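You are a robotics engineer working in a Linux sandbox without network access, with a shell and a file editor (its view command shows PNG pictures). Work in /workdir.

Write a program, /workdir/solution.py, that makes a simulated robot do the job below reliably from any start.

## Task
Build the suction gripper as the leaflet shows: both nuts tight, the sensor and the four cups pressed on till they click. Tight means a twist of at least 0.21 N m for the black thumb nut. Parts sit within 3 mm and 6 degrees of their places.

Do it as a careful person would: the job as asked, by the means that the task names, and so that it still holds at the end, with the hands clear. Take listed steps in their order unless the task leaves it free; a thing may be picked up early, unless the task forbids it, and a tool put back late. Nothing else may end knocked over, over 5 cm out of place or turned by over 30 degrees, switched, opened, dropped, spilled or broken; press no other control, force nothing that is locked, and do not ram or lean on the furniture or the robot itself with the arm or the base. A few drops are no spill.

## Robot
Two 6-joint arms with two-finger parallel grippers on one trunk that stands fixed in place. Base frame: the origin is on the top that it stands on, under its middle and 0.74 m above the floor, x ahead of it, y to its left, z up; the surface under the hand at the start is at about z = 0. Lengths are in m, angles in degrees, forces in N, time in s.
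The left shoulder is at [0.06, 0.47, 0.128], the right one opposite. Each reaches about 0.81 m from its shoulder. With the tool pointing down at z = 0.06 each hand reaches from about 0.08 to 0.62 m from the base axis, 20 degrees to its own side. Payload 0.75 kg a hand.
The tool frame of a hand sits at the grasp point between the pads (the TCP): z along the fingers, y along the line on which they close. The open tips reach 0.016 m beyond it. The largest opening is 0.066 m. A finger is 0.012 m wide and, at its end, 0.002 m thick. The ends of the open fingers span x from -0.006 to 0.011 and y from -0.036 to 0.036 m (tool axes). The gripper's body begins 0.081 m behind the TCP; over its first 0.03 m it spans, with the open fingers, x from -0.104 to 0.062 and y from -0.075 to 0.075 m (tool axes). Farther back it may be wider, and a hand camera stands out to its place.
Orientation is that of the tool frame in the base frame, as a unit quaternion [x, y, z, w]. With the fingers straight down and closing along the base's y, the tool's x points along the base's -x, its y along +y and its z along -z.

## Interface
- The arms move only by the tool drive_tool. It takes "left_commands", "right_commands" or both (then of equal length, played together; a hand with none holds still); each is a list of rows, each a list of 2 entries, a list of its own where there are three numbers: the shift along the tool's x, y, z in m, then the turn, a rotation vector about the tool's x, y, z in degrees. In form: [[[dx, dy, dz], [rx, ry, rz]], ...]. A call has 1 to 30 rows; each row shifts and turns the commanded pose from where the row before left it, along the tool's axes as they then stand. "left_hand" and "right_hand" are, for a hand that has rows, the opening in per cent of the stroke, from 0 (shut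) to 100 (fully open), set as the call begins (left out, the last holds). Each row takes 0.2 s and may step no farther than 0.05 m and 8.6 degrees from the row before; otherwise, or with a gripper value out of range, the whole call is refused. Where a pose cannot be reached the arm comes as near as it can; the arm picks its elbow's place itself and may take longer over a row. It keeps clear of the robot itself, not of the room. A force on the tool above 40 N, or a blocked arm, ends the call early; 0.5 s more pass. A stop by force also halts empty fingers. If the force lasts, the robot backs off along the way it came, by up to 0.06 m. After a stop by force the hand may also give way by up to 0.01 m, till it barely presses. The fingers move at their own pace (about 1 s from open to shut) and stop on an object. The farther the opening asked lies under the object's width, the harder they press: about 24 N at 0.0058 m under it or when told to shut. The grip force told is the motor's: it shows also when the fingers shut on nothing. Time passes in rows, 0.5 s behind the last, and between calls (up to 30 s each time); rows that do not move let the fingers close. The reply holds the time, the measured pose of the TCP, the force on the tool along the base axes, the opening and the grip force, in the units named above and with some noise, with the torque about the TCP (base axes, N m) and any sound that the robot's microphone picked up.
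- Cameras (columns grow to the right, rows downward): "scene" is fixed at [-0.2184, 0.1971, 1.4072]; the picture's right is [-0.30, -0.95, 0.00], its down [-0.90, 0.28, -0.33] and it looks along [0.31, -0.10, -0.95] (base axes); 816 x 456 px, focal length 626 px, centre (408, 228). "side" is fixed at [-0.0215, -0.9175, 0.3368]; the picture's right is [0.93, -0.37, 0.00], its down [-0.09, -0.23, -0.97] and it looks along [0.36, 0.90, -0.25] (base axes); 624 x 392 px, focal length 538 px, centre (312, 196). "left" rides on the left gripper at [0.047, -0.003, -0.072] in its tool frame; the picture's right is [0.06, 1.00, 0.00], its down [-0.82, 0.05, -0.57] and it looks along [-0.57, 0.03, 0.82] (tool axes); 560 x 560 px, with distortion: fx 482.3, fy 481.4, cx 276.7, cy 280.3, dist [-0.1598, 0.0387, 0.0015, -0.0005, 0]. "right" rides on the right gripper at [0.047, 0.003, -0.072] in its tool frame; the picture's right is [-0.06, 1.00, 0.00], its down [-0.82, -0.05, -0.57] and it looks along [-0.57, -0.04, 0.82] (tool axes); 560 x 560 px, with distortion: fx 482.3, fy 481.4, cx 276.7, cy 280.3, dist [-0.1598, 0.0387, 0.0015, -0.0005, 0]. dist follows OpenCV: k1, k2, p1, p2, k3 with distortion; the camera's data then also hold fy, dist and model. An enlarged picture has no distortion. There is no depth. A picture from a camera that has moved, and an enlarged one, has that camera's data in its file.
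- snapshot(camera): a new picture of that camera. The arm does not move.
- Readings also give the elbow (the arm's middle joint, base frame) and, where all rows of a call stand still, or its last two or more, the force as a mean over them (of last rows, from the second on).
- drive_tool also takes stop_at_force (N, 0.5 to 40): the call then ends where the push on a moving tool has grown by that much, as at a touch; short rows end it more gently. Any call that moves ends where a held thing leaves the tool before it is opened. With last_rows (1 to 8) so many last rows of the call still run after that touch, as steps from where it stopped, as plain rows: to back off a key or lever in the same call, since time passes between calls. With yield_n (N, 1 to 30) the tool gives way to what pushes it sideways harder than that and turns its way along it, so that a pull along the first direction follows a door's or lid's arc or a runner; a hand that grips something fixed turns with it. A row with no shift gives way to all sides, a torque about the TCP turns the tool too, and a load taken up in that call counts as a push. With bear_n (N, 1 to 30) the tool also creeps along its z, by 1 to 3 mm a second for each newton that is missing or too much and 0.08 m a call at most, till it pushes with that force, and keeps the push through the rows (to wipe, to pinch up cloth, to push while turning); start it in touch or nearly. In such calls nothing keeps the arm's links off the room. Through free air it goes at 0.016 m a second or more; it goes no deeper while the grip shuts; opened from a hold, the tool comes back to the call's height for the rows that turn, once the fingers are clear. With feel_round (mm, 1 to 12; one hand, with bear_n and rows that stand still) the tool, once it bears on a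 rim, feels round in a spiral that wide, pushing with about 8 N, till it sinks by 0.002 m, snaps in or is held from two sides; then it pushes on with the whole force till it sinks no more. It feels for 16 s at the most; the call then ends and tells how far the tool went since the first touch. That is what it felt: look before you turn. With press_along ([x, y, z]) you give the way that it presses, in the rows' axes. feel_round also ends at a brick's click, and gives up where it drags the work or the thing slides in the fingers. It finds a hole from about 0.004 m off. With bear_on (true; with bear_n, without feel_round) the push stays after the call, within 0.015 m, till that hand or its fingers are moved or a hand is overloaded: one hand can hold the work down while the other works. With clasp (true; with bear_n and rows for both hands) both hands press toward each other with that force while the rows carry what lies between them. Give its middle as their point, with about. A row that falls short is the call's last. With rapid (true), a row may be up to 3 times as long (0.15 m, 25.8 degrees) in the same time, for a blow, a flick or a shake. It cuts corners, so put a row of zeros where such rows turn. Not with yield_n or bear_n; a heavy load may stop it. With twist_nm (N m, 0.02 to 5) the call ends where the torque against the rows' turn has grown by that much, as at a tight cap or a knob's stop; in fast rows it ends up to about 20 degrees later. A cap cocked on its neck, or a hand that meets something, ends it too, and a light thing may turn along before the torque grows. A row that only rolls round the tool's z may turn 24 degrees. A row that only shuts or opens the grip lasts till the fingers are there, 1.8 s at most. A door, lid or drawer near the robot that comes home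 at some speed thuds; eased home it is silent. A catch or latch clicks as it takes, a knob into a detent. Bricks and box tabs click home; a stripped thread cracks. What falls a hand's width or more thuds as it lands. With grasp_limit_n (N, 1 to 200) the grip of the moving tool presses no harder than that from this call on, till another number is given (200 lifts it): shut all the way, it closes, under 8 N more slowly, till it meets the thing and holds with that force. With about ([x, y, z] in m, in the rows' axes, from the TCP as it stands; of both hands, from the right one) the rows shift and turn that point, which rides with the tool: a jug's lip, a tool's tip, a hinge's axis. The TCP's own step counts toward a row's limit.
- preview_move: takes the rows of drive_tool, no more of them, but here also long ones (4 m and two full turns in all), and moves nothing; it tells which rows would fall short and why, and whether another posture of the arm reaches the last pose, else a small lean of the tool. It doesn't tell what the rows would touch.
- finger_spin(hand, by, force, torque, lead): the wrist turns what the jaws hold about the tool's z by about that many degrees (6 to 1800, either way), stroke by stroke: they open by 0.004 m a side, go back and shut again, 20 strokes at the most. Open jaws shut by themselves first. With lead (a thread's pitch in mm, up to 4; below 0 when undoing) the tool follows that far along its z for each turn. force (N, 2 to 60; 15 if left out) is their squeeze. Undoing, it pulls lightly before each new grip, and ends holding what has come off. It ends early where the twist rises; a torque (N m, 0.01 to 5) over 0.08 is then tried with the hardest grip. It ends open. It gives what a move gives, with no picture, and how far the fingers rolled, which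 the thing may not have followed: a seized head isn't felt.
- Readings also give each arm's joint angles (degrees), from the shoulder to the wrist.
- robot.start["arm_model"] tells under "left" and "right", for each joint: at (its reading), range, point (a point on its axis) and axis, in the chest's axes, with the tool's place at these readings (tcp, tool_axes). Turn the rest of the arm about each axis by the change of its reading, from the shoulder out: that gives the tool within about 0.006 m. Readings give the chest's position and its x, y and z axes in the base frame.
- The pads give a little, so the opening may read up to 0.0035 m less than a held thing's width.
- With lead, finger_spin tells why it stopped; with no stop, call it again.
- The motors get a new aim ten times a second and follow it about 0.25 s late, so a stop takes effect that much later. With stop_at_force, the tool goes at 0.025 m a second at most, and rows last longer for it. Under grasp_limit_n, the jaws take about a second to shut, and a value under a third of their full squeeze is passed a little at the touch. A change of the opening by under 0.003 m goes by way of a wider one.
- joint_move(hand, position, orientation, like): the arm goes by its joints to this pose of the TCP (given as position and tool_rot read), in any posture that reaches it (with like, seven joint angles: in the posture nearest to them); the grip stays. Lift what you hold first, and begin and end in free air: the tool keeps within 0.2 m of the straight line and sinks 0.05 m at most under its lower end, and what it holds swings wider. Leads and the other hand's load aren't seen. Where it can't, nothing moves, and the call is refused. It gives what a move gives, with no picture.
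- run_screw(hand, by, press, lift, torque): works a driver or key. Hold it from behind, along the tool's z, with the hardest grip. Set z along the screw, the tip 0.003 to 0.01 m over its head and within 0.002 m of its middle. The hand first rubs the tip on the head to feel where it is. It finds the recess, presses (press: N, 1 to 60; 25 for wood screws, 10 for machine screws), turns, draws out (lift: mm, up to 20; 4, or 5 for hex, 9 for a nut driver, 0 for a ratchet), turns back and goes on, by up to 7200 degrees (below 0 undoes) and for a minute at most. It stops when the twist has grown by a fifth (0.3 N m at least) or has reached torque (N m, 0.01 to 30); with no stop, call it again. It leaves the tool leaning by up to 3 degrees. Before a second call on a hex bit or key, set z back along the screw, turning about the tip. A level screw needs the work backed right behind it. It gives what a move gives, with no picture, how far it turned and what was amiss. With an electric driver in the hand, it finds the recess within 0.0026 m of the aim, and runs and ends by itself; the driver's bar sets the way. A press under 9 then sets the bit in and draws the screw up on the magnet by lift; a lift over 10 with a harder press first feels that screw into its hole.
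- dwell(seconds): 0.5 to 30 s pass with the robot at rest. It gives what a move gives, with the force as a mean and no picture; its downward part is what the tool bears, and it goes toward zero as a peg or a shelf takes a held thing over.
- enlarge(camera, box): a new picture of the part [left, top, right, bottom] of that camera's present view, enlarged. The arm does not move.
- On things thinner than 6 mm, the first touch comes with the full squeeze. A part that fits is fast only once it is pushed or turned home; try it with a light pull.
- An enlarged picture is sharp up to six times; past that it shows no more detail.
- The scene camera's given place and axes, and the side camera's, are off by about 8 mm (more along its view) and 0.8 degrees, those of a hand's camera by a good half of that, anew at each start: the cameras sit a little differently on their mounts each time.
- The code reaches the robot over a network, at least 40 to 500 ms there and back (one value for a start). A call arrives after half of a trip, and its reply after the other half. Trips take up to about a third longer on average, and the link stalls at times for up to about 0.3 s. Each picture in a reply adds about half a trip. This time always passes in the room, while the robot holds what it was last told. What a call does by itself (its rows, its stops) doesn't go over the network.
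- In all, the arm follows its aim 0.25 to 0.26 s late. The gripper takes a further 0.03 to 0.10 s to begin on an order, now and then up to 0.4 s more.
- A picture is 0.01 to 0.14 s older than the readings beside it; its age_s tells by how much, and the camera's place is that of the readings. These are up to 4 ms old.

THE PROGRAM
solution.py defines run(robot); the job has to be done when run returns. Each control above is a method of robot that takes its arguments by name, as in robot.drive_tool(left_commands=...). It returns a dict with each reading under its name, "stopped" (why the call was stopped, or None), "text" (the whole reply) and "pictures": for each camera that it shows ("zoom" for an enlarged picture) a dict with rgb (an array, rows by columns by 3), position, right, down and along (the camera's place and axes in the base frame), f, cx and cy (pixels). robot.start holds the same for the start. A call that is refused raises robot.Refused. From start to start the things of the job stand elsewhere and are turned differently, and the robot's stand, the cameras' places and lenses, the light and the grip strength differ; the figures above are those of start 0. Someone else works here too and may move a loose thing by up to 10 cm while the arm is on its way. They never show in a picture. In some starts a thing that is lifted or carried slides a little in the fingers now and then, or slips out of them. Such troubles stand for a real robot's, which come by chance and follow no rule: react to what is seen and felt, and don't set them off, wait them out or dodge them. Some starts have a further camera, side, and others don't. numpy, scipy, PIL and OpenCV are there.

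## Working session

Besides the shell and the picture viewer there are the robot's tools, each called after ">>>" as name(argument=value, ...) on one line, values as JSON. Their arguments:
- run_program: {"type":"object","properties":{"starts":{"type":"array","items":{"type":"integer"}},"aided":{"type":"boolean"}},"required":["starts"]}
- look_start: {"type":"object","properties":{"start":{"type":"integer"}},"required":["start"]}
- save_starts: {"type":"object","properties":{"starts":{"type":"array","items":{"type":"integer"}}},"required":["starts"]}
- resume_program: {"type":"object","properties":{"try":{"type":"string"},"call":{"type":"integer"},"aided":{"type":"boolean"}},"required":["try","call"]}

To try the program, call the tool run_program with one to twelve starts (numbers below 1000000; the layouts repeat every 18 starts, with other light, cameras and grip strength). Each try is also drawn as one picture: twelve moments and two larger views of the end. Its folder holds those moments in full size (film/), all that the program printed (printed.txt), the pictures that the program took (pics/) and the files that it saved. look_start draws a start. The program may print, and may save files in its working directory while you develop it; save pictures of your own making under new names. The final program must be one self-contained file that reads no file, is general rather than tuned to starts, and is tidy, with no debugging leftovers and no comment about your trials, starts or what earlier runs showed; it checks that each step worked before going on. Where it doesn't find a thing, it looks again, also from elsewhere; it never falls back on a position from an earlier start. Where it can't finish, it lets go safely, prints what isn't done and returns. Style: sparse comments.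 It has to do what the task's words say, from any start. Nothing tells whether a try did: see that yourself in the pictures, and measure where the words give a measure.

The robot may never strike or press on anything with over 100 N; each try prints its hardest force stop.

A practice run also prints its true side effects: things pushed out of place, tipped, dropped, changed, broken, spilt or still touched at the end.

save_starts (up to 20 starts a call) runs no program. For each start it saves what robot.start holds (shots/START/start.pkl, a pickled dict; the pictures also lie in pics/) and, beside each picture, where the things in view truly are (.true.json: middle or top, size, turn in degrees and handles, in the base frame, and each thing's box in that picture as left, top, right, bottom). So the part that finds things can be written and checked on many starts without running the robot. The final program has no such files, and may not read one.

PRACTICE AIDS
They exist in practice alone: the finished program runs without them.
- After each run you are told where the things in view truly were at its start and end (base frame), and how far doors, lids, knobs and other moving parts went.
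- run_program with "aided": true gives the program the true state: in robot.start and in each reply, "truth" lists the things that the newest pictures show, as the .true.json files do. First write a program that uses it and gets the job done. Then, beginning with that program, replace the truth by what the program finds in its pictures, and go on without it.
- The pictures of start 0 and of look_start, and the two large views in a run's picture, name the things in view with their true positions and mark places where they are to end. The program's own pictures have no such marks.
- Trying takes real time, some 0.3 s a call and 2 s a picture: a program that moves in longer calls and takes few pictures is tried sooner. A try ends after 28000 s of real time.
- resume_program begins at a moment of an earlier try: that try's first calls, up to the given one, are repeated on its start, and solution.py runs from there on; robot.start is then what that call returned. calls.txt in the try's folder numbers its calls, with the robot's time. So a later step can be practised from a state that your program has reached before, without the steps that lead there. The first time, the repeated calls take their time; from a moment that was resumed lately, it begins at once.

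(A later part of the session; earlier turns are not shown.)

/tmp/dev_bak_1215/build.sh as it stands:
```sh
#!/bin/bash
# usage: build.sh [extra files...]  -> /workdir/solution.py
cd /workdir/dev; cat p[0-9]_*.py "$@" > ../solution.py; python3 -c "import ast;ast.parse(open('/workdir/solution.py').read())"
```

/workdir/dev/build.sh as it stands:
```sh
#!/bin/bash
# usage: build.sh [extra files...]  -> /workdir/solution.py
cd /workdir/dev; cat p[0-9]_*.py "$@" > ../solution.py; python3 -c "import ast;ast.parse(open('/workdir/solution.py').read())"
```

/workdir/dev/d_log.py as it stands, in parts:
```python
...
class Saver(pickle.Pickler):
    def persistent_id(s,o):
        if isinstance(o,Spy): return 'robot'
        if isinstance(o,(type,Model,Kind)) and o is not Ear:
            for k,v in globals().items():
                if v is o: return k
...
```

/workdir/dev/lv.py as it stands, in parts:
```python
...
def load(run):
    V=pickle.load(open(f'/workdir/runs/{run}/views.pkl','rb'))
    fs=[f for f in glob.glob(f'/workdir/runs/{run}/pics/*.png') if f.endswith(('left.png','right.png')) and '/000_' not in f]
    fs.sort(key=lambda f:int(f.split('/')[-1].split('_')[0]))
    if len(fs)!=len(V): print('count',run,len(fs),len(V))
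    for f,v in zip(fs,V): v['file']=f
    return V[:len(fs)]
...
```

>>> run_program(starts=[0,1,2,3,4,5,8,9,10,11,13,16], aided=true)

```text
start 0: the program ran to its end; ended at 217 s after 78 calls; force stops 0; side effects: none; picture: runs/023_start0/film.png
truly, at the start (base frame, m): gripper body middle [0.291, 0.017, 0.044], turned -5.0 degrees; blue cross arm middle [0.229, 0.131, 0.028], turned -89.0 degrees; blue cross arm middle [0.363, 0.213, 0.028], turned -86.0 degrees; stem spring middle [0.43, 0.412, 0.014], turned 62.0 degrees; stem spring middle [0.456, 0.326, 0.014], turned -109.0 degrees; stem spring middle [0.259, 0.279, 0.026], turned 18.0 degrees; stem spring middle [0.184, 0.314, 0.014], turned 28.0 degrees; black thumb nut middle [0.491, 0.257, 0.011], turned 106.0 degrees; black thumb nut middle [0.38, 0.431, 0.011], turned -101.0 degrees; green suction cup middle [0.305, -0.306, 0.031], turned -120.0 degrees; green suction cup middle [0.234, -0.39, 0.019], turned -124.0 degrees; green suction cup middle [0.408, -0.435, 0.019], turned -173.0 degrees; green suction cup middle [0.353, -0.231, 0.031], turned -77.0 degrees; sheet sensor middle [0.379, -0.119, 0.034], turned -78.0 degrees; leaflet middle [0.541, -0.052, 0.133], turned -89.0 degrees; spring board middle [0.324, 0.327, 0.012], turned -93.0 degrees
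truly, at the end (base frame, m): gripper body middle [0.291, 0.017, 0.044], turned -5.0 degrees; blue cross arm middle [0.229, 0.131, 0.028], turned -89.0 degrees; blue cross arm middle [0.363, 0.213, 0.028], turned -86.0 degrees; stem spring middle [0.43, 0.412, 0.014], turned 62.0 degrees; stem spring middle [0.456, 0.326, 0.014], turned -109.0 degrees; stem spring middle [0.259, 0.279, 0.026], turned 18.0 degrees; stem spring middle [0.184, 0.314, 0.014], turned 28.0 degrees; black thumb nut middle [0.491, 0.257, 0.011], turned 106.0 degrees; black thumb nut middle [0.38, 0.431, 0.011], turned -101.0 degrees; green suction cup middle [0.305, -0.306, 0.031], turned -120.0 degrees; green suction cup middle [0.234, -0.39, 0.019], turned -124.0 degrees; green suction cup middle [0.408, -0.435, 0.019], turned -173.0 degrees; green suction cup middle [0.353, -0.231, 0.031], turned -77.0 degrees; sheet sensor middle [0.379, -0.119, 0.034], turned -78.0 degrees; spring board middle [0.324, 0.327, 0.012], turned -93.0 degrees; cup board middle [0.323, -0.295, 0.013], turned -92.0 degrees
CRASH ump((s.__dict__,D['calls'])); say('=====',show(seat),'call',D['calls']); _complete(s,seat)
                                ~~~~~~~~~~~~~~~~~~~~~~~~~~~~~~~~~~~~~~~~~~~~~~~~~~~~^^^^^^^^^^^^^^^^^^^^^^^^^
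_pickle.PicklingError: Can't pickle <class '<run_path>.Ear'>: import of module '<run_path>' failed

{'found14': 1} cpu 145

start 1: the program ran to its end; ended at 216 s after 73 calls; force stops 0; side effects: none; picture: runs/023_start1/film.png
truly, at the start (base frame, m): gripper body middle [0.309, -0.051, 0.044], turned 139.0 degrees; blue cross arm middle [0.117, 0.187, 0.028], turned 180.0 degrees; blue cross arm middle [0.255, 0.177, 0.028], turned 82.0 degrees; stem spring middle [0.443, 0.126, 0.014], turned -177.0 degrees; stem spring middle [0.229, 0.393, 0.007], turned 179.0 degrees; stem spring middle [0.453, 0.229, 0.014], turned 94.0 degrees; black thumb nut middle [0.479, 0.336, 0.011], turned 53.0 degrees; black thumb nut middle [0.23, 0.423, 0.011], turned -64.0 degrees; green suction cup middle [0.237, -0.38, 0.019], turned 159.0 degrees; green suction cup middle [0.385, -0.408, 0.019], turned -100.0 degrees; green suction cup middle [0.166, -0.29, 0.019], turned -102.0 degrees; green suction cup middle [0.208, -0.22, 0.019], turned 84.0 degrees; sheet sensor middle [0.216, -0.325, 0.034], turned -144.0 degrees; leaflet middle [0.564, -0.025, 0.133], turned -90.0 degrees; spring board middle [0.31, 0.308, 0.012], turned -91.0 degrees; cup board middle [0.33, -0.27, 0.013], turned -90.0 degrees
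truly, at the end (base frame, m): gripper body middle [0.309, -0.051, 0.044], turned 139.0 degrees; blue cross arm middle [0.117, 0.187, 0.028], turned 180.0 degrees; blue cross arm middle [0.255, 0.177, 0.028], turned 82.0 degrees; stem spring middle [0.443, 0.126, 0.014], turned -177.0 degrees; stem spring middle [0.229, 0.393, 0.007], turned 179.0 degrees; stem spring middle [0.453, 0.229, 0.014], turned 94.0 degrees; black thumb nut middle [0.479, 0.336, 0.011], turned 53.0 degrees; black thumb nut middle [0.23, 0.423, 0.011], turned -64.0 degrees; green suction cup middle [0.237, -0.38, 0.019], turned 159.0 degrees; green suction cup middle [0.385, -0.408, 0.019], turned -100.0 degrees; green suction cup middle [0.166, -0.29, 0.019], turned -102.0 degrees; green suction cup middle [0.208, -0.22, 0.019], turned 84.0 degrees; sheet sensor middle [0.216, -0.325, 0.034], turned -144.0 degrees; spring board middle [0.31, 0.308, 0.012], turned -91.0 degrees; cup board middle [0.33, -0.27, 0.013], turned -90.0 degrees
CRASH ump((s.__dict__,D['calls'])); say('=====',show(seat),'call',D['calls']); _complete(s,seat)
                                ~~~~~~~~~~~~~~~~~~~~~~~~~~~~~~~~~~~~~~~~~~~~~~~~~~~~^^^^^^^^^^^^^^^^^^^^^^^^^
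_pickle.PicklingError: Can't pickle <class '<run_path>.Ear'>: import of module '<run_path>' failed

{'found13': 1} cpu 109

start 2: the program ran to its end; ended at 203 s after 68 calls; force stops 0; side effects: none; picture: runs/023_start2/film.png
truly, at the start (base frame, m): gripper body middle [0.303, -0.018, 0.044], turned -92.0 degrees; blue cross arm middle [0.287, 0.137, 0.028], turned -99.0 degrees; blue cross arm middle [0.251, 0.198, 0.028], turned -91.0 degrees; stem spring middle [0.156, 0.146, 0.014], turned 29.0 degrees; stem spring middle [0.165, 0.317, 0.014], turned 144.0 degrees; stem spring middle [0.172, 0.35, 0.014], turned 73.0 degrees; stem spring middle [0.36, 0.398, 0.007], turned -13.0 degrees; black thumb nut middle [0.432, 0.289, 0.014], turned -87.0 degrees; black thumb nut middle [0.285, 0.354, 0.024], turned 165.0 degrees; green suction cup middle [0.271, -0.39, 0.019], turned -33.0 degrees; green suction cup middle [0.393, -0.281, 0.019], turned -123.0 degrees; green suction cup middle [0.352, -0.188, 0.019], turned 10.0 degrees; green suction cup middle [0.141, -0.144, 0.019], turned 150.0 degrees; sheet sensor middle [0.14, -0.299, 0.034], turned -13.0 degrees; leaflet middle [0.507, -0.008, 0.133], turned -90.0 degrees; cup board middle [0.278, -0.264, 0.013], turned -94.0 degrees
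truly, at the end (base frame, m): gripper body middle [0.303, -0.018, 0.044], turned -92.0 degrees; blue cross arm middle [0.287, 0.137, 0.028], turned -99.0 degrees; blue cross arm middle [0.251, 0.198, 0.028], turned -91.0 degrees; stem spring middle [0.156, 0.146, 0.014], turned 29.0 degrees; stem spring middle [0.165, 0.317, 0.014], turned 144.0 degrees; stem spring middle [0.172, 0.35, 0.014], turned 73.0 degrees; stem spring middle [0.36, 0.398, 0.007], turned -13.0 degrees; black thumb nut middle [0.432, 0.289, 0.014], turned -87.0 degrees; black thumb nut middle [0.285, 0.354, 0.024], turned 165.0 degrees; green suction cup middle [0.271, -0.39, 0.019], turned -33.0 degrees; green suction cup middle [0.393, -0.281, 0.019], turned -123.0 degrees; green suction cup middle [0.352, -0.188, 0.019], turned 10.0 degrees; green suction cup middle [0.141, -0.144, 0.019], turned 150.0 degrees; sheet sensor middle [0.14, -0.299, 0.034], turned -13.0 degrees; cup board middle [0.278, -0.264, 0.013], turned -94.0 degrees; spring board middle [0.329, 0.324, 0.012], turned -103.0 degrees
CRASH ump((s.__dict__,D['calls'])); say('=====',show(seat),'call',D['calls']); _complete(s,seat)
                                ~~~~~~~~~~~~~~~~~~~~~~~~~~~~~~~~~~~~~~~~~~~~~~~~~~~~^^^^^^^^^^^^^^^^^^^^^^^^^
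_pickle.PicklingError: Can't pickle <class '<run_path>.Ear'>: import of module '<run_path>' failed

{'found14': 1} cpu 139

start 3: the program ran to its end; ended at 211 s after 76 calls; force stops 0; side effects: none; picture: runs/023_start3/film.png
truly, at the start (base frame, m): gripper body middle [0.247, 0.03, 0.044], turned 148.0 degrees; blue cross arm middle [0.413, 0.015, 0.028], turned -3.0 degrees; blue cross arm middle [0.32, 0.205, 0.028], turned -91.0 degrees; stem spring middle [0.43, 0.427, 0.014], turned -80.0 degrees; stem spring middle [0.177, 0.193, 0.014], turned 53.0 degrees; stem spring middle [0.279, 0.428, 0.014], turned -158.0 degrees; stem spring middle [0.294, 0.319, 0.026], turned 58.0 degrees; black thumb nut middle [0.439, 0.229, 0.011], turned -150.0 degrees; black thumb nut middle [0.185, 0.267, 0.011], turned 125.0 degrees; green suction cup middle [0.474, -0.317, 0.019], turned -72.0 degrees; green suction cup middle [0.391, -0.17, 0.019], turned -14.0 degrees; green suction cup middle [0.335, -0.395, 0.019], turned -131.0 degrees; green suction cup middle [0.227, -0.344, 0.031], turned -103.0 degrees; sheet sensor middle [0.185, -0.241, 0.034], turned -40.0 degrees; leaflet middle [0.554, -0.037, 0.133], turned -90.0 degrees; cup board middle [0.319, -0.297, 0.013], turned -93.0 degrees
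truly, at the end (base frame, m): gripper body middle [0.247, 0.03, 0.044], turned 148.0 degrees; blue cross arm middle [0.413, 0.015, 0.028], turned -3.0 degrees; blue cross arm middle [0.32, 0.205, 0.028], turned -91.0 degrees; stem spring middle [0.43, 0.427, 0.014], turned -80.0 degrees; stem spring middle [0.279, 0.428, 0.014], turned -158.0 degrees; stem spring middle [0.294, 0.319, 0.026], turned 58.0 degrees; black thumb nut middle [0.439, 0.229, 0.011], turned -150.0 degrees; black thumb nut middle [0.185, 0.267, 0.011], turned 125.0 degrees; green suction cup middle [0.474, -0.317, 0.019], turned -72.0 degrees; green suction cup middle [0.391, -0.17, 0.019], turned -14.0 degrees; green suction cup middle [0.335, -0.395, 0.019], turned -131.0 degrees; green suction cup middle [0.227, -0.344, 0.031], turned -103.0 degrees; sheet sensor middle [0.185, -0.241, 0.034], turned -40.0 degrees; cup board middle [0.319, -0.297, 0.013], turned -93.0 degrees; spring board middle [0.366, 0.318, 0.012], turned -82.0 degrees
CRASH ump((s.__dict__,D['calls'])); say('=====',show(seat),'call',D['calls']); _complete(s,seat)
                                ~~~~~~~~~~~~~~~~~~~~~~~~~~~~~~~~~~~~~~~~~~~~~~~~~~~~^^^^^^^^^^^^^^^^^^^^^^^^^
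_pickle.PicklingError: Can't pickle <class '<run_path>.Ear'>: import of module '<run_path>' failed

{'found13': 1} cpu 126

start 4: the simulator could not run this start; take another

start 5: the simulator could not run this start; take another

start 8: the simulator could not run this start; take another

start 9: the simulator could not run this start; take another

start 10: the simulator could not run this start; take another

start 11: the simulator could not run this start; take another

start 13: the simulator could not run this start; take another

start 16: the simulator could not run this start; take another
```

```bash
cd /workdir/dev; sed -i 's/if isinstance(o,(type,Model,Kind)) and o is not Ear:/if isinstance(o,(type,Model,Kind)):/' d_log.py; ./build.sh d_log.py; ls ../runs | grep 023; df -h /workdir /tmp | cat; free -m; du -sh /workdir/runs; ps aux --sort=-%mem | head -5 | cut -c1-200
cat > t6.py <<'E'
import runpy,pickle,os,io,sys
os.chdir('/tmp')
g=runpy.run_path('/workdir/solution.py'); g=g['run'].__globals__
class F:
    start=pickle.load(open(sorted(__import__('glob').glob('/workdir/shots/*/start.pkl'))[0],'rb')); Refused=KeyError
spy=g['D']['robot']=g['Spy'](F); j=g['Job'](spy); b=io.BytesIO(); g['Saver'](b).dump((j.__dict__,1)); b.seek(0); s,_=g['Loader'](b).load(); print(s['ear'].latched,s['arms'][0].ear is s['ear'],list(s['last_seen'])[0] is g['KINDS'][0])
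E
python3 t6.py; for s in 0 2; do grep -h "loose" ../runs/023_start$s/log.txt | cut -c1-900; done
```

```text
023_start0
023_start1
023_start10
023_start11
023_start13
023_start16
023_start2
023_start3
023_start4
023_start5
023_start8
023_start9
Filesystem      Size  Used Avail Use% Mounted on
/dev/vda        252G  4.4G   77G   6% /
/dev/vda        252G  4.4G   77G   6% /
               total        used        free      shared  buff/cache   available
Mem:            3984         279        3801          13          55        3705
Swap:              0           0           0
2.5G	/workdir/runs
USER       PID %CPU %MEM    VSZ   RSS TTY      STAT START   TIME COMMAND
root         1  0.1  0.2  63508 12056 ?        S<Ll 04:33   1:00 /process_api --firecracker-init --addr 0.0.0.0:2024 --max-ws-buffer-size 32768 --block-local-connections --log-vsock-port 5002 --contro
agent    29324  0.0  0.1   7112  4232 ?        R    13:05   0:00 ps aux --sort=-%mem
agent    29326  0.0  0.0   7696  3360 ?        S    13:05   0:00 cut -c1-200
0 True True
 185.0  loose cross arm@[222. 129.  27.] lean 1 cross arm@[357. 211.  25.] lean 3 cup@[ 348. -231.   30.] lean 0 cup@[ 301. -305.   30.] lean 0 cup@[ 231. -389.   18.] lean 0 cup@[ 405. -433.   18.] lean 180 sensor@[ 373. -119.   33.] lean 1 spring@[252. 268.  15.] lean 1 spring@[178. 315.  14.] lean 1 spring@[450. 324.  14.] lean 0 spring@[426. 409.  14.] lean 0 spring@[ 317. -323.   19.] lean 91 thumb nut@[376. 428.  11.] lean 0 thumb nut@[485. 253.  11.] lean 0
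 170.6  loose cross arm@[279. 132.  29.] lean 2 cross arm@[268. 193.  28.] lean 1 cup@[ 257. -393.   18.] lean 1 cup@[ 379. -285.   18.] lean 0 cup@[ 338. -191.   18.] lean 0 cup@[ 128. -146.   18.] lean 0 sensor@[ 127. -301.   33.] lean 0 spring@[290. 358.  19.] lean 90 spring@[191. 320.  15.] lean 2 spring@[359. 394.   6.] lean 90 spring@[145. 146.  13.] lean 2 spring@[129. 150.  13.] lean 1 thumb nut@[429. 285.  15.] lean 90 thumb nut@[284. 345.  24.] lean 1
```

```bash
cd /workdir/dev; ls; wc -l p*.py d_log.py; cat build.sh; ls /workdir
```

```text
b1.py
build.sh
chk.py
d_collect.py
d_log.py
data.py
ed.py
lg.sh
lib.py
lv.py
offline.py
old
p0_head.py
p1_geom.py
p2_models.py
p3_vision.py
p4_kin.py
p5_arm.py
p6_plan.py
p7_find.py
p8_cell.py
p9_job.py
recal.py
rp.py
sh.py
shape.py
t1.py
t2.py
t3.py
t4.py
t5.py
t6.py
t_board.py
t_body.py
t_col.py
t_find.py
t_knob.py
t_leaf.py
t_mos.py
t_parts.py
t_plan.py
t_plan2.py
t_scan.py
t_shape.py
t_show.py
truth18.pkl
util.py
x1.py
x_base.py
    16 p0_head.py
   223 p1_geom.py
   188 p2_models.py
   214 p3_vision.py
    47 p4_kin.py
   396 p5_arm.py
   166 p6_plan.py
   195 p7_find.py
   255 p8_cell.py
   436 p9_job.py
    96 d_log.py
  2232 total
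#!/bin/bash
# usage: build.sh [extra files...]  -> /workdir/solution.py
cd /workdir/dev; cat p[0-9]_*.py "$@" > ../solution.py; python3 -c "import ast;ast.parse(open('/workdir/solution.py').read())"
dev
pics
runs
shots
show_truth.py
solution.py
start0
```

```bash
cd /workdir/dev; cat p0_head.py p1_geom.py p2_models.py p3_vision.py
```

```text
"""Builds the suction gripper of the leaflet: cross arms, thumb nuts, sensor, springs, cups.

Parts are found in the scene camera, measured in the hand cameras by fitting edge models, and moved
with a friction- and sag-compensated joint model that the same pictures keep calibrated.
"""
import collections
import itertools

import cv2
import numpy as np
from scipy import ndimage, optimize, spatial
from scipy.spatial.transform import Rotation

MM = 0.001
DEG = np.pi / 180
X, Y, Z = np.eye(3)


# ---------------------------------------------------------------- geometry

def unit(v):
    return v / np.maximum(np.linalg.norm(v, axis=-1, keepdims=True), 1e-12)


def turn(vector):
    return cv2.Rodrigues(np.asarray(vector, float))[0]


def turn_vector(R):
    return Rotation.from_matrix(R).as_rotvec()


def about_y(a):
    c, s = np.cos(a), np.sin(a)
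    return np.array([[c, 0, s], [0, 1, 0], [-s, 0, c]])


def about_z(a):
    c, s = np.cos(a), np.sin(a)
    return np.array([[c, -s, 0], [s, c, 0], [0, 0, 1]])


def tool_frame(azimuth, tilt=0.0):
    """Fingers down, the camera's side away from the azimuth; a tilt swings the fingers toward it."""
    return about_z(azimuth) @ about_y(np.pi - tilt)


def pose(R=None, p=(0, 0, 0)):
    T = np.eye(4)
    if R is not None:
        T[:3, :3] = R
    T[:3, 3] = p
    return T


def shift(x=0.0, y=0.0, z=0.0):
    return pose(p=(x, y, z))


def inverse(T):
    return pose(T[:3, :3].T, -T[:3, :3].T @ T[:3, 3])


def apply(T, points):
    return np.asarray(points) @ T[:3, :3].T + T[:3, 3]


def nudge(T, x, about=None):
    """T shifted by x[:3] and turned by x[3:] about a point, all in the outer frame."""
    about = T[:3, 3] if about is None else about
    R = turn(x[3:6])
    return pose(R, about - R @ about + x[:3]) @ T


def difference(A, B):
    """The nudge that takes B to A."""
    return np.r_[A[:3, 3] - B[:3, 3], turn_vector(A[:3, :3] @ B[:3, :3].T)]


def heading(angle):
    return np.array([np.cos(angle), np.sin(angle), 0.0])


def bearing(v):
    return np.arctan2(v[1], v[0])


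def wrap(angle, period=2 * np.pi):
    return (angle + period / 2) % period - period / 2


def lean(T):
    return np.arccos(np.clip(T[2, 2], -1, 1))


class Solids:
    """Convex solids, each the intersection of half-spaces n.p <= d."""

    def __init__(self, planes=()):
        self.planes = list(planes)

    def moved(self, T):
        return Solids(plane @ inverse(T) for plane in self.planes)

    def __add__(self, other):
        return Solids(self.planes + other.planes)

    def table(self):
        sizes = [len(p) for p in self.planes]
        return np.vstack(self.planes), np.cumsum([0] + sizes[:-1])

    def distance(self, points):
        """A lower bound of each point's distance; below zero inside."""
        if not self.planes:
            return np.full(len(points), np.inf)
        planes, starts = self.table()
        return np.maximum.reduceat(planes[:, :3] @ points.T + planes[:, 3:], starts).min(0)

    def hide(self, eye, points, slack=0.25 * MM):
        if not self.planes or not len(points):
            return np.zeros(len(points), bool)
        planes, starts = self.table()
        height = (planes[:, :3] @ eye + planes[:, 3] + slack)[:, None].astype(np.float32)
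        rate = planes[:, :3].astype(np.float32) @ (points - eye).T.astype(np.float32)
        rate[rate == 0] = 1e-12
        t = -height / rate
        enter = np.maximum.reduceat(np.where(rate < 0, t, 0), starts)
        leave = np.minimum.reduceat(np.where(rate > 0, t, 1), starts)
        return (np.maximum(enter, 0) < np.minimum(leave, 1)).any(0)


def circle(count):
    return np.array([heading(a) for a in np.arange(count) * 2 * np.pi / count])


def steps(a, b, length):
    return np.linspace(a, b, int(np.ceil(np.linalg.norm(b - a) / length)) + 1)


def box_skin(lo, hi, grain):
    grid = np.array(list(itertools.product(*(steps(a, b, grain) for a, b in zip(lo, hi)))))
    return grid[(grid[:, :2] == lo[:2]).any(1) | (grid == hi).any(1)]


def box_planes(lo, hi):
    return np.vstack([np.c_[np.eye(3), -np.array(hi)], np.c_[-np.eye(3), np.array(lo)]])


def hull_planes(points):
    """The faces of the points' hull, and planes that touch its edges and corners."""
    normals = unit(np.array([n for n in itertools.product((-1, 0, 1), repeat=3) if any(n)]))
    normals = np.unique(np.vstack([normals, spatial.ConvexHull(points).equations[:, :3]]).round(7), axis=0)
    return np.c_[normals, -(normals @ points.T).max(1)]


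def corners(lo, hi):
    return np.array(list(itertools.product(*zip(lo, hi))), float)


def cone_planes(x, y, r0, z0, r1, z1, sides=16):
    a = np.arange(sides) * 2 * np.pi / sides
    slope = (r1 - r0) / (z1 - z0)
    n = np.c_[np.cos(a), np.sin(a), np.full(sides, -slope)]
    d = (r0 - slope * z0) - max(r0, r1) * (1 - np.cos(np.pi / sides)) + n[:, 0] * x + n[:, 1] * y
    walls = np.c_[n, -d] / np.hypot(1, slope)
    return np.vstack([walls, [0, 0, 1, -z1], [0, 0, -1, z0]])


class Model:
    """The edges, solids and skin points of a rigid thing; its measures are given in mm."""

    def __init__(self, spacing=2.0, grain=4.0):
        self.spacing, self.grain = spacing, grain
        self.points = self.tangents = self.skin = np.zeros((0, 3))
        self.flanks = []
        self.solids = Solids()

    def add(self, points, tangents):
        self.points = np.vstack([self.points, points * MM])
        self.tangents = np.vstack([self.tangents, np.broadcast_to(tangents, points.shape)])

    def cover(self, points):
        self.skin = np.vstack([self.skin, points * MM])

    def line(self, a, b):
        a, b = np.array(a, float), np.array(b, float)
        n = max(1, round(np.linalg.norm(b - a) / self.spacing))
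        self.add(a + np.outer((np.arange(n) + 0.5) / n, b - a), unit(b - a))

    def ring(self, r, z, x=0, y=0):
        out = circle(max(10, round(2 * np.pi * r / self.spacing)))
        self.add(r * out + (x, y, z), np.cross(Z, out))

    def box(self, lo, hi, edges=True):
        self.solids.planes.append(box_planes(np.array(lo) * MM, np.array(hi) * MM))
        self.cover(box_skin(lo, hi, self.grain))
        for a, b in itertools.combinations(corners(lo, hi), 2):
            if edges and np.sum(a != b) == 1:
                self.line(a, b)

    def lathe(self, profile, x=0, y=0, rings=None, sides=16):
        """A turned solid through the (radius, height) points of the profile."""
        for (r0, z0), (r1, z1) in zip(profile, profile[1:]):
            if z1 > z0:
                flank = np.array([x, y, r0, z0, r1, z1]) * MM
                self.flanks.append(flank)
                self.solids.planes.append(cone_planes(*flank, sides))
        for a, b in zip(profile, profile[1:] + [(0, profile[-1][1])]):
            for r, z in steps(np.array(a), np.array(b), self.grain)[:-1]:
                self.cover(r * circle(4 * int(np.pi * r / self.grain / 2 + 1)) + (x, y, z))
        for i in range(len(profile)) if rings is None else rings:
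            self.ring(*profile[i], x, y)

    def join(self, other, T, edges=True):
        """Takes in another model that stands upright at T."""
        self.solids += other.solids.moved(T)
        self.skin = np.vstack([self.skin, apply(T, other.skin)])
        if edges:
            self.points = np.vstack([self.points, apply(T, other.points)])
            self.tangents = np.vstack([self.tangents, other.tangents @ T[:3, :3].T])
            for flank in other.flanks:
                x, y, z = apply(T, (*flank[:2], 0))
                self.flanks.append(np.r_[x, y, flank[2:] + (0, z, 0, z)])
        return self

    def outline(self, eye):
        """Edge points and their tangents as seen from eye, hidden ones included."""
        points, tangents = [self.points], [self.tangents]
        for x, y, r0, z0, r1, z1 in self.flanks:
            away = eye[:2] - (x, y)
            cosine = (r0 + (r1 - r0) * (eye[2] - z0) / (z1 - z0)) / max(np.hypot(*away), 1e-9)
            if abs(cosine) < 1:
                n = max(1, round((z1 - z0) / MM / self.spacing))
                for side in (-1, 1):
                    out = heading(bearing(away) + side * np.arccos(cosine))
                    a, b = r0 * out + (x, y, z0), r1 * out + (x, y, z1)
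                    points.append(a + np.outer((np.arange(n) + 0.5) / n, b - a))
                    tangents.append(np.tile(unit(b - a), (n, 1)))
        return np.vstack(points), np.vstack(tangents)


# ---------------------------------------------------------------- the things

def body_model():
    m = Model(2.5, 6)
    m.lathe([(70, 0), (70, 16)], rings=[1], sides=40)
    m.lathe([(29.5, 16), (29.5, 40)], rings=[0])
    m.box((-99.7, -24.6, 40), (99.7, 24.6, 59.7))
    m.cover(box_skin((-65, -48, 17), (65, 48, 45), 8))
    m.lathe([(11.85, 59.7), (11.85, 74)])
    m.ring(6.35, 74)
    for k in range(6):
        m.ring(7.25, 18.8, *54.1 * heading((30 + 60 * k) * DEG)[:2])
    for side in (-1, 1):
        m.lathe([(4, 59.7), (4, 86), (3, 87)], 70 * side, rings=[2], sides=8)
        for foot, way in ((54.4, -1), (85.7, 1)):
            section = [(foot + way * dx, z) for dx, z in ((0, 59.7), (0, 62.6), (2, 65.6), (7.9, 65.6), (7.9, 59.7))]
            for x, z in section:
                m.line((side * x, -24.6, z), (side * x, 24.6, z))
            for (x, z) in section[1:3]:
                lo, hi = sorted((side * x, side * section[3][0]))
                m.box((lo, -24.6, 59.7), (hi, 24.6, z), edges=False)
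    return m


def cross_arm_model():
    m = Model(2.0, 5)
    m.box((-85, -15, 0), (85, 15, 16))
    m.ring(4.8, 16)
    for side in (-1, 1):
        m.lathe([(3.85, 16), (3.85, 44.6), (3, 44.6), (3, 53.4), (1.8, 54.6)], 70 * side, rings=[0, 1, 4], sides=8)
    return m


def turned_model(spacing, profile, rings, holes=()):
    m = Model(spacing)
    m.lathe(profile, rings=rings, sides=24)
    for hole in holes:
        m.ring(*hole)
    return m


def spring_model():
    """A tube whose rims lie at the mean height of the first and the last coil."""
    m = turned_model(1.0, [(7.1, 0), (7.1, 28)], [], itertools.product((5.45, 7.1), (1.8, 26.2)))
    wall = Solids([box_planes(np.array([5.45, -1.8, 1.8]) * MM, np.array([6.85, 1.8, 26.2]) * MM)])
    m.solids = sum((wall.moved(pose(about_z(a))) for a in np.arange(12) * 30 * DEG), Solids())
    m.flanks[0][[3, 5]] = 1.8 * MM, 26.2 * MM
    return m


def knob_model():
    """The thumb nut's head with its twelve flats, of which two face x and two face y."""
    m = Model(1.2)
    m.lathe([(15, 10), (15, 22)], rings=[], sides=12)
    m.ring(4.3, 22)
    rim = 15 * circle(24)[1::2]
    for (a, b), z in itertools.product(zip(rim, np.roll(rim, 1, 0)), (10, 22)):
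        m.line(a + z * Z, b + z * Z)
    return m


def board_model(length, width, pegs):
    m = Model(3, 6)
    m.box((-length / 2, -width / 2, 0), (length / 2, width / 2, BOARD / MM))
    for x, y, radius, top in pegs:
        m.lathe([(radius, BOARD / MM), (radius, top)], x, y, rings=[1], sides=8)
    return m


def leaflet_model():
    """The leaflet on its easel, facing -x, with the frames round its pictures."""
    m = Model(5, 14)
    foot, top, heel = np.array([(-91, 0, 8), (58, 0, 265), (96.5, 0, 0)])
    half, slope = 210 * Y, unit(top - foot)
    hull = [p + half * side for p in (foot, top, heel, -heel) for side in (-1, 1)]
    m.solids.planes.append(hull_planes(np.array(hull) * MM))
    for p in (-heel, foot + 128 * slope, foot + 256 * slope, top):
        m.line(p - half, p + half)
    for y in (-210, -100, 0, 100, 210):
        m.line(foot + y * Y, foot + 256 * slope + y * Y)
    for p in np.vstack([-heel, steps(foot, top, m.grain), steps(heel, top, 2 * m.grain)]):
        m.cover(steps(p - half, p + half, m.grain))
    return m


def stand_model():
    """The camera's pole and the feet of both arms."""
    m = Model(10, 12)
    m.lathe([(54, 0), (54, 95), (32, 100), (32, 600)])
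    for side in (-1, 1):
        m.lathe([(105, 0), (105, 22), (55, 22), (55, 170)], 60, 470 * side)
    return m


Grip = collections.namedtuple("Grip", "G point width angle cost")


def grips(width, height, angles, pad=(4.5, 0, 12.5), slides=(0,)):
    """Pinches a part at a height, the tool at these angles to its axis; G is the part's pose in the tool's frame."""
    found = []
    for angle, slide in itertools.product(angles, slides):
        R = tool_frame(0, angle * DEG)
        G = inverse(pose(R, (np.array([slide, 0, height]) - R @ pad) * MM))
        cost = 0.3 * (min(abs(angle), 180 - abs(angle)) / 45) ** 2 + abs(slide) / 20
        found.append(Grip(G, np.array(pad) * MM, width * MM, angle * DEG, cost))
    return found


class Kind:
    """A sort of part: its shape, the heights between which it has its colour, its resting leans and its grips.

    Travel is the way from the first touch to its seat; fitting is the best grip angle for that, and its leeway.
    """

    def __init__(self, name, model, colour, band, leans, holds, travel, fitting=(0, 110), spins=24, two_ended=False):
        self.name, self.model, self.colour, self.grips = name, model, colour, holds
        offs = np.array([grip.angle / DEG - fitting[0] for grip in holds]) / fitting[1]
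        self.fitting_costs = np.where(np.abs(offs) < 1, 1.5 * offs ** 2, np.inf)
        self.leans, self.travel = np.array(leans) * DEG, travel * MM
        self.spins = [pose(about_z(a)) for a in np.arange(spins) * 2 * np.pi / spins]
        self.height = model.skin[:, 2].max()
        self.middle = self.height / 2 * Z
        if two_ended:
            self.spins += [pose(about_y(np.pi), 2 * self.middle) @ spin for spin in self.spins]
        patch = model.skin[np.abs(model.skin[:, 2] / MM - np.mean(band)) < np.ptp(band) / 2 + 0.1]
        self.patch = patch[spatial.ConvexHull(patch).vertices]

    def resting(self, place, slant=0.0, azimuth=0.0):
        """Its pose with the middle over a place and the lowest point level with it."""
        R = about_z(azimuth) @ about_y(slant)
        return pose(R, np.r_[(place - R @ self.middle)[:2], place[2] - (self.model.skin @ R[2]).min()])

    def attitudes(self, turns):
        """The leans and azimuths that it can rest at, with so many azimuths where they matter."""
        if len(self.spins) == 2:
            return [(0, a) for a in np.arange(turns) * np.pi / turns]
        return [(slant, a) for slant in self.leans
                for a in np.arange(turns if np.sin(slant) > 0.1 else 1) * 2 * np.pi / turns]


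BOARD = 12 * MM
BODY, KNOB, LEAFLET, STAND = body_model(), knob_model(), leaflet_model(), stand_model()
SPRING_BOARD = board_model(180, 110, [(x, y, 4, 24) for x in (-60, 0, 60) for y in (-30, 30)])
CUP_BOARD = board_model(200, 140, [(x, y, 3, 24) for x in (-70, 0) for y in (-37.5, 37.5)] + [(70, 0, 13, 26)])
HOLDER = np.vstack([15 * circle(12) + (70, 0, z) for z in (12, 26)]) * MM
FROM_TOP, FROM_BOTTOM = range(-60, 61, 10), [side * a for side in (-1, 1) for a in (125, 130, 140, 150, 160, 180)]
CROSS_ARM = Kind("cross arm", cross_arm_model(), "blue", (0, 16), [0],
                 grips(30, 10.5, (-25, -12, 0, 12), (4.2, 0, 13), (-15, 0, 15)), 27, spins=2)
NUT = Kind("thumb nut", turned_model(1.2, [(8.1, 0), (8.1, 10), (14.75, 10), (14.75, 22)], [0, 2, 3], [(4.3, 0), (4.3, 22)]),
           "dark", (0, 22), [0, 56, 90, 180],
           grips(29.5, 12, [0], (0.5, 0, 9)) + grips(29.5, 14.5, [a for a in FROM_TOP if a])
           + grips(29.5, 13.5, FROM_BOTTOM + [-110, -90, -75, 75, 90, 110]), 11, (0, 1))
SENSOR = Kind("sensor", turned_model(1.5, [(6, 0), (6, 12.5), (8.85, 12.5), (8.85, 57.7), (8.4, 60.1), (8.4, 67.7)],
                                     [0, 2, 3, 4, 5]),
              "orange", (60, 68), [0, 90, 180], grips(18, 47, [*FROM_TOP, -90, 90]) + grips(18, 24, FROM_BOTTOM), 12)
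# A spring is fitted with the camera looking down its bore.
SPRING = Kind("spring", spring_model(), "dark", (0, 28), [0, 90],
              grips(15, 19, FROM_TOP) + grips(15, 14, (-90, -75, 75, 90)), 39, (-28, 13), two_ended=True)
CUP = Kind("cup", turned_model(1.4, [(8.95, 0), (8.95, 11.8), (15.7, 17.7), (12, 22), (15.5, 26.4), (12, 30), (20, 37)],
                               [0, 1, 2, 4, 6], [(3.2, 0)]),
           "green", (14, 37), [0, 73, 180],
           grips(40, 36.5, [*FROM_TOP, -75, 75], (4, 0, 10)) + grips(18, 4.5, FROM_BOTTOM), 10)
KINDS, CLICKING = (CROSS_ARM, CUP, SENSOR, NUT, SPRING), (SENSOR, CUP)

FINGER_EDGES = np.array([(17.3, 21.2, -25), (9.75, 0.1, 17.2), (-0.5, -0.1, 16.55), (-19.35, 5.2, -35)])
FINGER_HULL = np.vstack([FINGER_EDGES, corners((0, 0, 16), (10, 2, 17)), corners((-25, 6, -75), (27, 26, -46))])
# The gripper's rail, camera, motor and wrist as boxes in the tool's frame.
BULK = np.array([[(-22, -75, -96), (24, 75, -74)], [(20, -12, -90), (60, 12, -72)],
                 [(-107, -25, -136), (-30, 25, -92)], [(-36, -32, -220), (28, 32, -85)]]) * MM


def finger_points(points, opening, side):
    return (points * MM + Y * opening / 2) * (1, side, 1)


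def fingers_model(opening):
    m = Model(1.5)
    for side in (-1, 1):
        points = finger_points(FINGER_EDGES, opening, side) / MM
            m.line(a, b)
        m.solids.planes.append(hull_planes(finger_points(FINGER_HULL, opening, side)))
    return m


HAND_SKIN = np.vstack([box_skin(*box, 20 * MM) for box in [*BULK, np.array([(-20, -58, -75), (20, 58, 17)]) * MM]])


# ---------------------------------------------------------------- pictures

def grown(mask, radius):
    return cv2.dilate(mask.astype(np.uint8), cv2.getStructuringElement(cv2.MORPH_ELLIPSE, (2 * radius + 1,) * 2)) > 0


def doubled(normals):
    nx, ny = normals.T
    return np.c_[nx * nx - ny * ny, 2 * nx * ny]


class View:
    """One picture, with the means to match model edges in it."""

    def __init__(self, picture):
        self.rgb = picture["rgb"]
        self.size = np.array(self.rgb.shape[1::-1])
        self.K = np.array([[picture["f"], 0, picture["cx"] - 0.5],
                           [0, picture.get("fy", picture["f"]), picture["cy"] - 0.5], [0, 0, 1]])
        if "dist" in picture:
            maps = cv2.initUndistortRectifyMap(self.K, np.array(picture["dist"], float), None, self.K,
                                               self.rgb.shape[1::-1], cv2.CV_32FC1)
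            self.rgb = cv2.remap(self.rgb, *maps, cv2.INTER_CUBIC, borderMode=cv2.BORDER_REPLICATE)
        u, _, v = np.linalg.svd(np.c_[picture["right"], picture["down"], picture["along"]])
        self.camera = pose(u @ v, picture["position"])
        self.lab = cv2.GaussianBlur(cv2.cvtColor(self.rgb.astype(np.float32) / 255, cv2.COLOR_RGB2Lab), (0, 0), 0.8)
        self.gx = cv2.Sobel(self.lab, cv2.CV_32F, 1, 0, scale=1 / 8)
        self.gy = cv2.Sobel(self.lab, cv2.CV_32F, 0, 1, scale=1 / 8)
        self.free = np.ones(self.rgb.shape[:2], bool)
        self.fields = {}

    def project(self, points):
        """Pixels of points given in the camera's frame."""
        return points[:, :2] / np.maximum(points[:, 2:], MM) * self.K.diagonal()[:2] + self.K[:2, 2]

    def pixels(self, points):
        return self.project(apply(inverse(self.camera), np.atleast_2d(points)))

    def on_level(self, pixels, height):
        pixels = np.atleast_2d(pixels)
        rays = np.c_[pixels, np.ones(len(pixels))] @ (self.camera[:3, :3] @ np.linalg.inv(self.K)).T
        return self.camera[:3, 3] + rays * (height - self.camera[2, 3]) / np.minimum(rays[:, 2:], -0.05)

    def shadow(self, points):
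        """The pixels that the hull of points in the camera's frame covers."""
        mask = np.zeros(self.free.shape, np.uint8)
        points = points[points[:, 2] > 0.005]
        if len(points):
            hull = cv2.convexHull(self.project(points).round().astype(np.int32))
            cv2.fillConvexPoly(mask, hull, 1)
        return mask > 0

    def ignore(self, mask, margin=3):
        self.free &= ~grown(mask, margin)
        self.fields.clear()

    def shows(self, pixels, margin=3):
        inside = ((pixels > margin) & (pixels < self.size - 1 - margin)).all(1)
        u, v = np.where(inside[:, None], pixels, 0).round().astype(int).T
        return inside & self.free[v, u]

    def visible(self, model, T, blockers=None):
        """Points and tangents of the model's edges that show when it is at T in the camera's frame."""
        eye = inverse(T)[:3, 3]
        points, tangents = model.outline(eye)
        seen = apply(T, points)
        keep = self.shows(self.project(seen)) & (seen[:, 2] > 0.01)
        keep[keep] = ~model.solids.hide(eye, points[keep])
        if blockers:
            keep[keep] = ~blockers.hide(np.zeros(3), seen[keep])
        return points[keep], tangents[keep]

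    def normals(self, T, points, tangents):
        pixels = self.project(apply(T, points))
        along = unit(self.project(apply(T, points + 1e-4 * tangents)) - pixels)
        return pixels, along[:, ::-1] * (1, -1)

    def edges_near(self, pixels, normals, reach):
        """Offsets and strengths of the edges that cross each normal."""
        steps = np.arange(-reach - 1, reach + 1.5)
        u, v = np.moveaxis(pixels[:, None] + normals[:, None] * steps[:, None], 2, 0).astype(np.float32)
        gx, gy = (cv2.remap(g, u, v, cv2.INTER_LINEAR) for g in (self.gx, self.gy))
        nx, ny = normals.T[:, :, None, None].astype(np.float32)
        across = np.sqrt(np.square(gx * nx + gy * ny).sum(2))
        along = np.sqrt(np.square(gx * ny - gy * nx).sum(2))[:, 1:-1]
        before, here, after = across[:, :-2], across[:, 1:-1], across[:, 2:]
        peak = (here >= before) & (here > after) & (here > 0.7) & (along < 0.6 * here)
        offsets = steps[1:-1] + 0.5 * (before - after) / np.minimum(before - 2 * here + after, -1e-6)
        return np.where(peak, offsets, 0), np.where(peak, here / (here + 2.5), 0)

    def field(self, blur):
        """The direction of the edges near each pixel, as the cosine and sine of twice its angle."""
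        if blur not in self.fields:
            xx, yy, xy = (self.gx ** 2).sum(2), (self.gy ** 2).sum(2), (self.gx * self.gy).sum(2)
            field = np.dstack([xx - yy, 2 * xy]) * (self.free / (xx + yy + 6))[..., None].astype(np.float32)
            self.fields[blur] = cv2.GaussianBlur(field, (0, 0), blur)
        return self.fields[blur]

    def shift_scores(self, pixels, normals, step, reach):
        """How well the edges agree with the picture for every shift, in steps of so many pixels."""
        field = np.ascontiguousarray(self.field(0.7 * step)[::step, ::step])
        cells = (pixels / step).round().astype(int)
        lo, r = cells.min(0), int(np.ceil(reach / step))
        template = np.zeros((*(cells.max(0) - lo + 1)[::-1], 2), np.float32)
        np.add.at(template, tuple((cells - lo).T[::-1]), doubled(normals))
        move = np.float32([[1, 0, r - lo[0]], [0, 1, r - lo[1]]])
        window = cv2.warpAffine(field, move, tuple(int(n) + 2 * r for n in template.shape[1::-1]),
                                flags=cv2.INTER_NEAREST)
        return cv2.matchTemplate(window, template, cv2.TM_CCORR) / len(pixels)


class Match:
    """A model fitted to a picture: its pose in the camera's frame and how well the edges bear it out."""

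    def __init__(self, T, x, information, support, count):
        self.T, self.x, self.information, self.support, self.count = T, x, information, support, count
        self.score = support - 0.004 * (x @ x)


def slopes(view, T, modes, points):
    """Pixel motion of the points for a unit of each mode, a nudge in the camera's frame."""
    seen = apply(T, points)
    base = view.project(seen)
    return np.stack([view.project(seen + 1e-3 * (m[:3] + np.cross(m[3:], seen - T[:3, 3]))) - base
                     for m in modes.T], 2) * 1e3


def refine(view, edges, T, modes, x, widths):
    """Pulls the edge points onto the picture's edges within ever narrower widths."""
    prior = np.eye(len(x))
    for width in widths:
        now = nudge(T, modes @ x)
        pixels, normals = view.normals(now, *edges)
        J = np.einsum("nik,ni->nk", slopes(view, now, modes, edges[0]), normals)
        offsets, strengths = view.edges_near(pixels, normals, int(2.5 * width + 1.5))
        change = np.zeros(len(x))
        for _ in range(4):
            miss = offsets - (J @ change)[:, None]
            likely = strengths * np.exp(-0.5 * (miss / width) ** 2)
            share = likely / (likely.sum(1, keepdims=True) + 0.15) / (width ** 2 + 3)
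            information = J.T @ (J * share.sum(1, keepdims=True))
            change += np.linalg.solve(information + prior, J.T @ (share * miss).sum(1) - x - change)
        x = x + change
    return Match(nudge(T, modes @ x), x, information, likely.max(1).mean(), len(pixels))


def locate(view, model, T, modes, blockers=None):
    """Finds the model near the pose T; each column of modes is one standard deviation of that pose."""
    edges = view.visible(model, T, blockers)
    count = modes.shape[1]
    if len(edges[0]) < 12:
        return Match(T, np.zeros(count), np.zeros((count, count)), 0.0, 0)
    J = slopes(view, T, modes, edges[0])
    slide = J.mean(0)
    spread = slide @ slide.T + np.eye(2)
    bend = (J - slide).reshape(-1, count) / np.sqrt(len(J))
    to_modes = np.linalg.solve(slide.T @ slide + 4 * bend.T @ bend + np.eye(count), slide.T)
    bends = np.linalg.svd(bend, compute_uv=False)
    step = 2 if bends[0] < 4 else 3
    reach = min(3 * np.sqrt(np.linalg.eigvalsh(spread)[1]) + step, 150)
    rng = np.random.default_rng(0)
    guesses = []
    for trial in range(int(min(np.prod(1 + bends / 2.5), 40))):
        x = rng.normal(size=count) * (trial > 0)
        x -= to_modes @ slide @ x
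        scores = view.shift_scores(*view.normals(nudge(T, modes @ x), *edges), step, reach)
        moves = (np.indices(scores.shape)[::-1].reshape(2, -1).T - len(scores) // 2) * step
        scores = scores.ravel() - 0.004 * (moves @ np.linalg.inv(spread) * moves).sum(1)
        for _ in range(2):
            best = scores.argmax()
            guesses.append((scores[best], x + to_modes @ moves[best]))
            scores[np.abs(moves - moves[best]).max(1) < 2.5 * step] = -1
    guesses.sort(key=lambda guess: -guess[0])
    few = tuple(e[::1 + len(e) // 350] for e in edges)
    match = max((refine(view, few, T, modes, x, (3, 2, 1.3)) for _, x in guesses[:5]), key=lambda m: m.score)
    for scale in (5, 3):
        # Leave a wrong local fit along the directions that the picture pins least.
        values, vectors = np.linalg.eigh(match.information + np.eye(count))
        kicks = [side * vectors[:, k] * min(3 * scale / np.sqrt(values[k]), 1.5)
                 for k in range(min(count, 3)) for side in (-1, 1)]
        match = max([match] + [refine(view, few, T, modes, match.x + kick, (2, 1.3)) for kick in kicks],
                    key=lambda m: m.score)
    edges = view.visible(model, match.T, blockers)
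    if len(edges[0]) < 12:
        return Match(T, np.zeros(count), np.zeros((count, count)), 0.0, 0)
    return refine(view, edges, T, modes, match.x, (1.5, 1.0))


def scan(views, model, xs, ys, yaws, step):
    """Tries a model at every place and turn of a grid on the table; gives scores and poses, the best first."""
    shape = (int(np.ptp(xs) / step) + 1, int(np.ptp(ys) / step) + 1)
    middle = np.array([np.mean(xs), np.mean(ys), 0])
    eye = np.mean([view.camera[:3, 3] for view in views], 0) - middle + Z
    layers = [np.dstack([v.field(0.5 * step * v.K[0, 0] / v.camera[2, 3]), v.free.astype(np.float32)]) for v in views]
    found = []
    for yaw in yaws:
        R = about_z(yaw)
        keep = np.flatnonzero(~model.solids.hide(eye @ R, model.points))
        keep = keep[::1 + len(keep) // (250 if len(views) == 1 else 70)]
        points, tangents = model.points[keep] @ R.T, model.tangents[keep] @ R.T
        total = np.zeros((len(points), *shape[::-1], 2), np.float32)
        for view, layer in zip(views, layers):
            to_camera = inverse(view.camera)
            normals = doubled(view.normals(to_camera, points * Z + view.on_level(view.size * (0.5, 0.35), 0), tangents)[1])
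            for point, normal, sums in zip(points, normals, total):
                H = view.K @ np.c_[to_camera[:3, :2] * step, apply(to_camera, point + (xs[0], ys[0], 0))]
                seen = cv2.warpPerspective(layer, H, shape, flags=cv2.INTER_NEAREST | cv2.WARP_INVERSE_MAP)
                sums += cv2.transform(seen, np.array([[*normal, 0], [0, 0, 1]]))
        scores = (total[..., 0] / np.maximum(total[..., 1], 1)).mean(0)
        row, column = np.unravel_index(scores.argmax(), scores.shape)
        found.append((scores.max(), pose(R, (xs[0] + column * step, ys[0] + row * step, 0))))
    return sorted(found, key=lambda entry: -entry[0])
```

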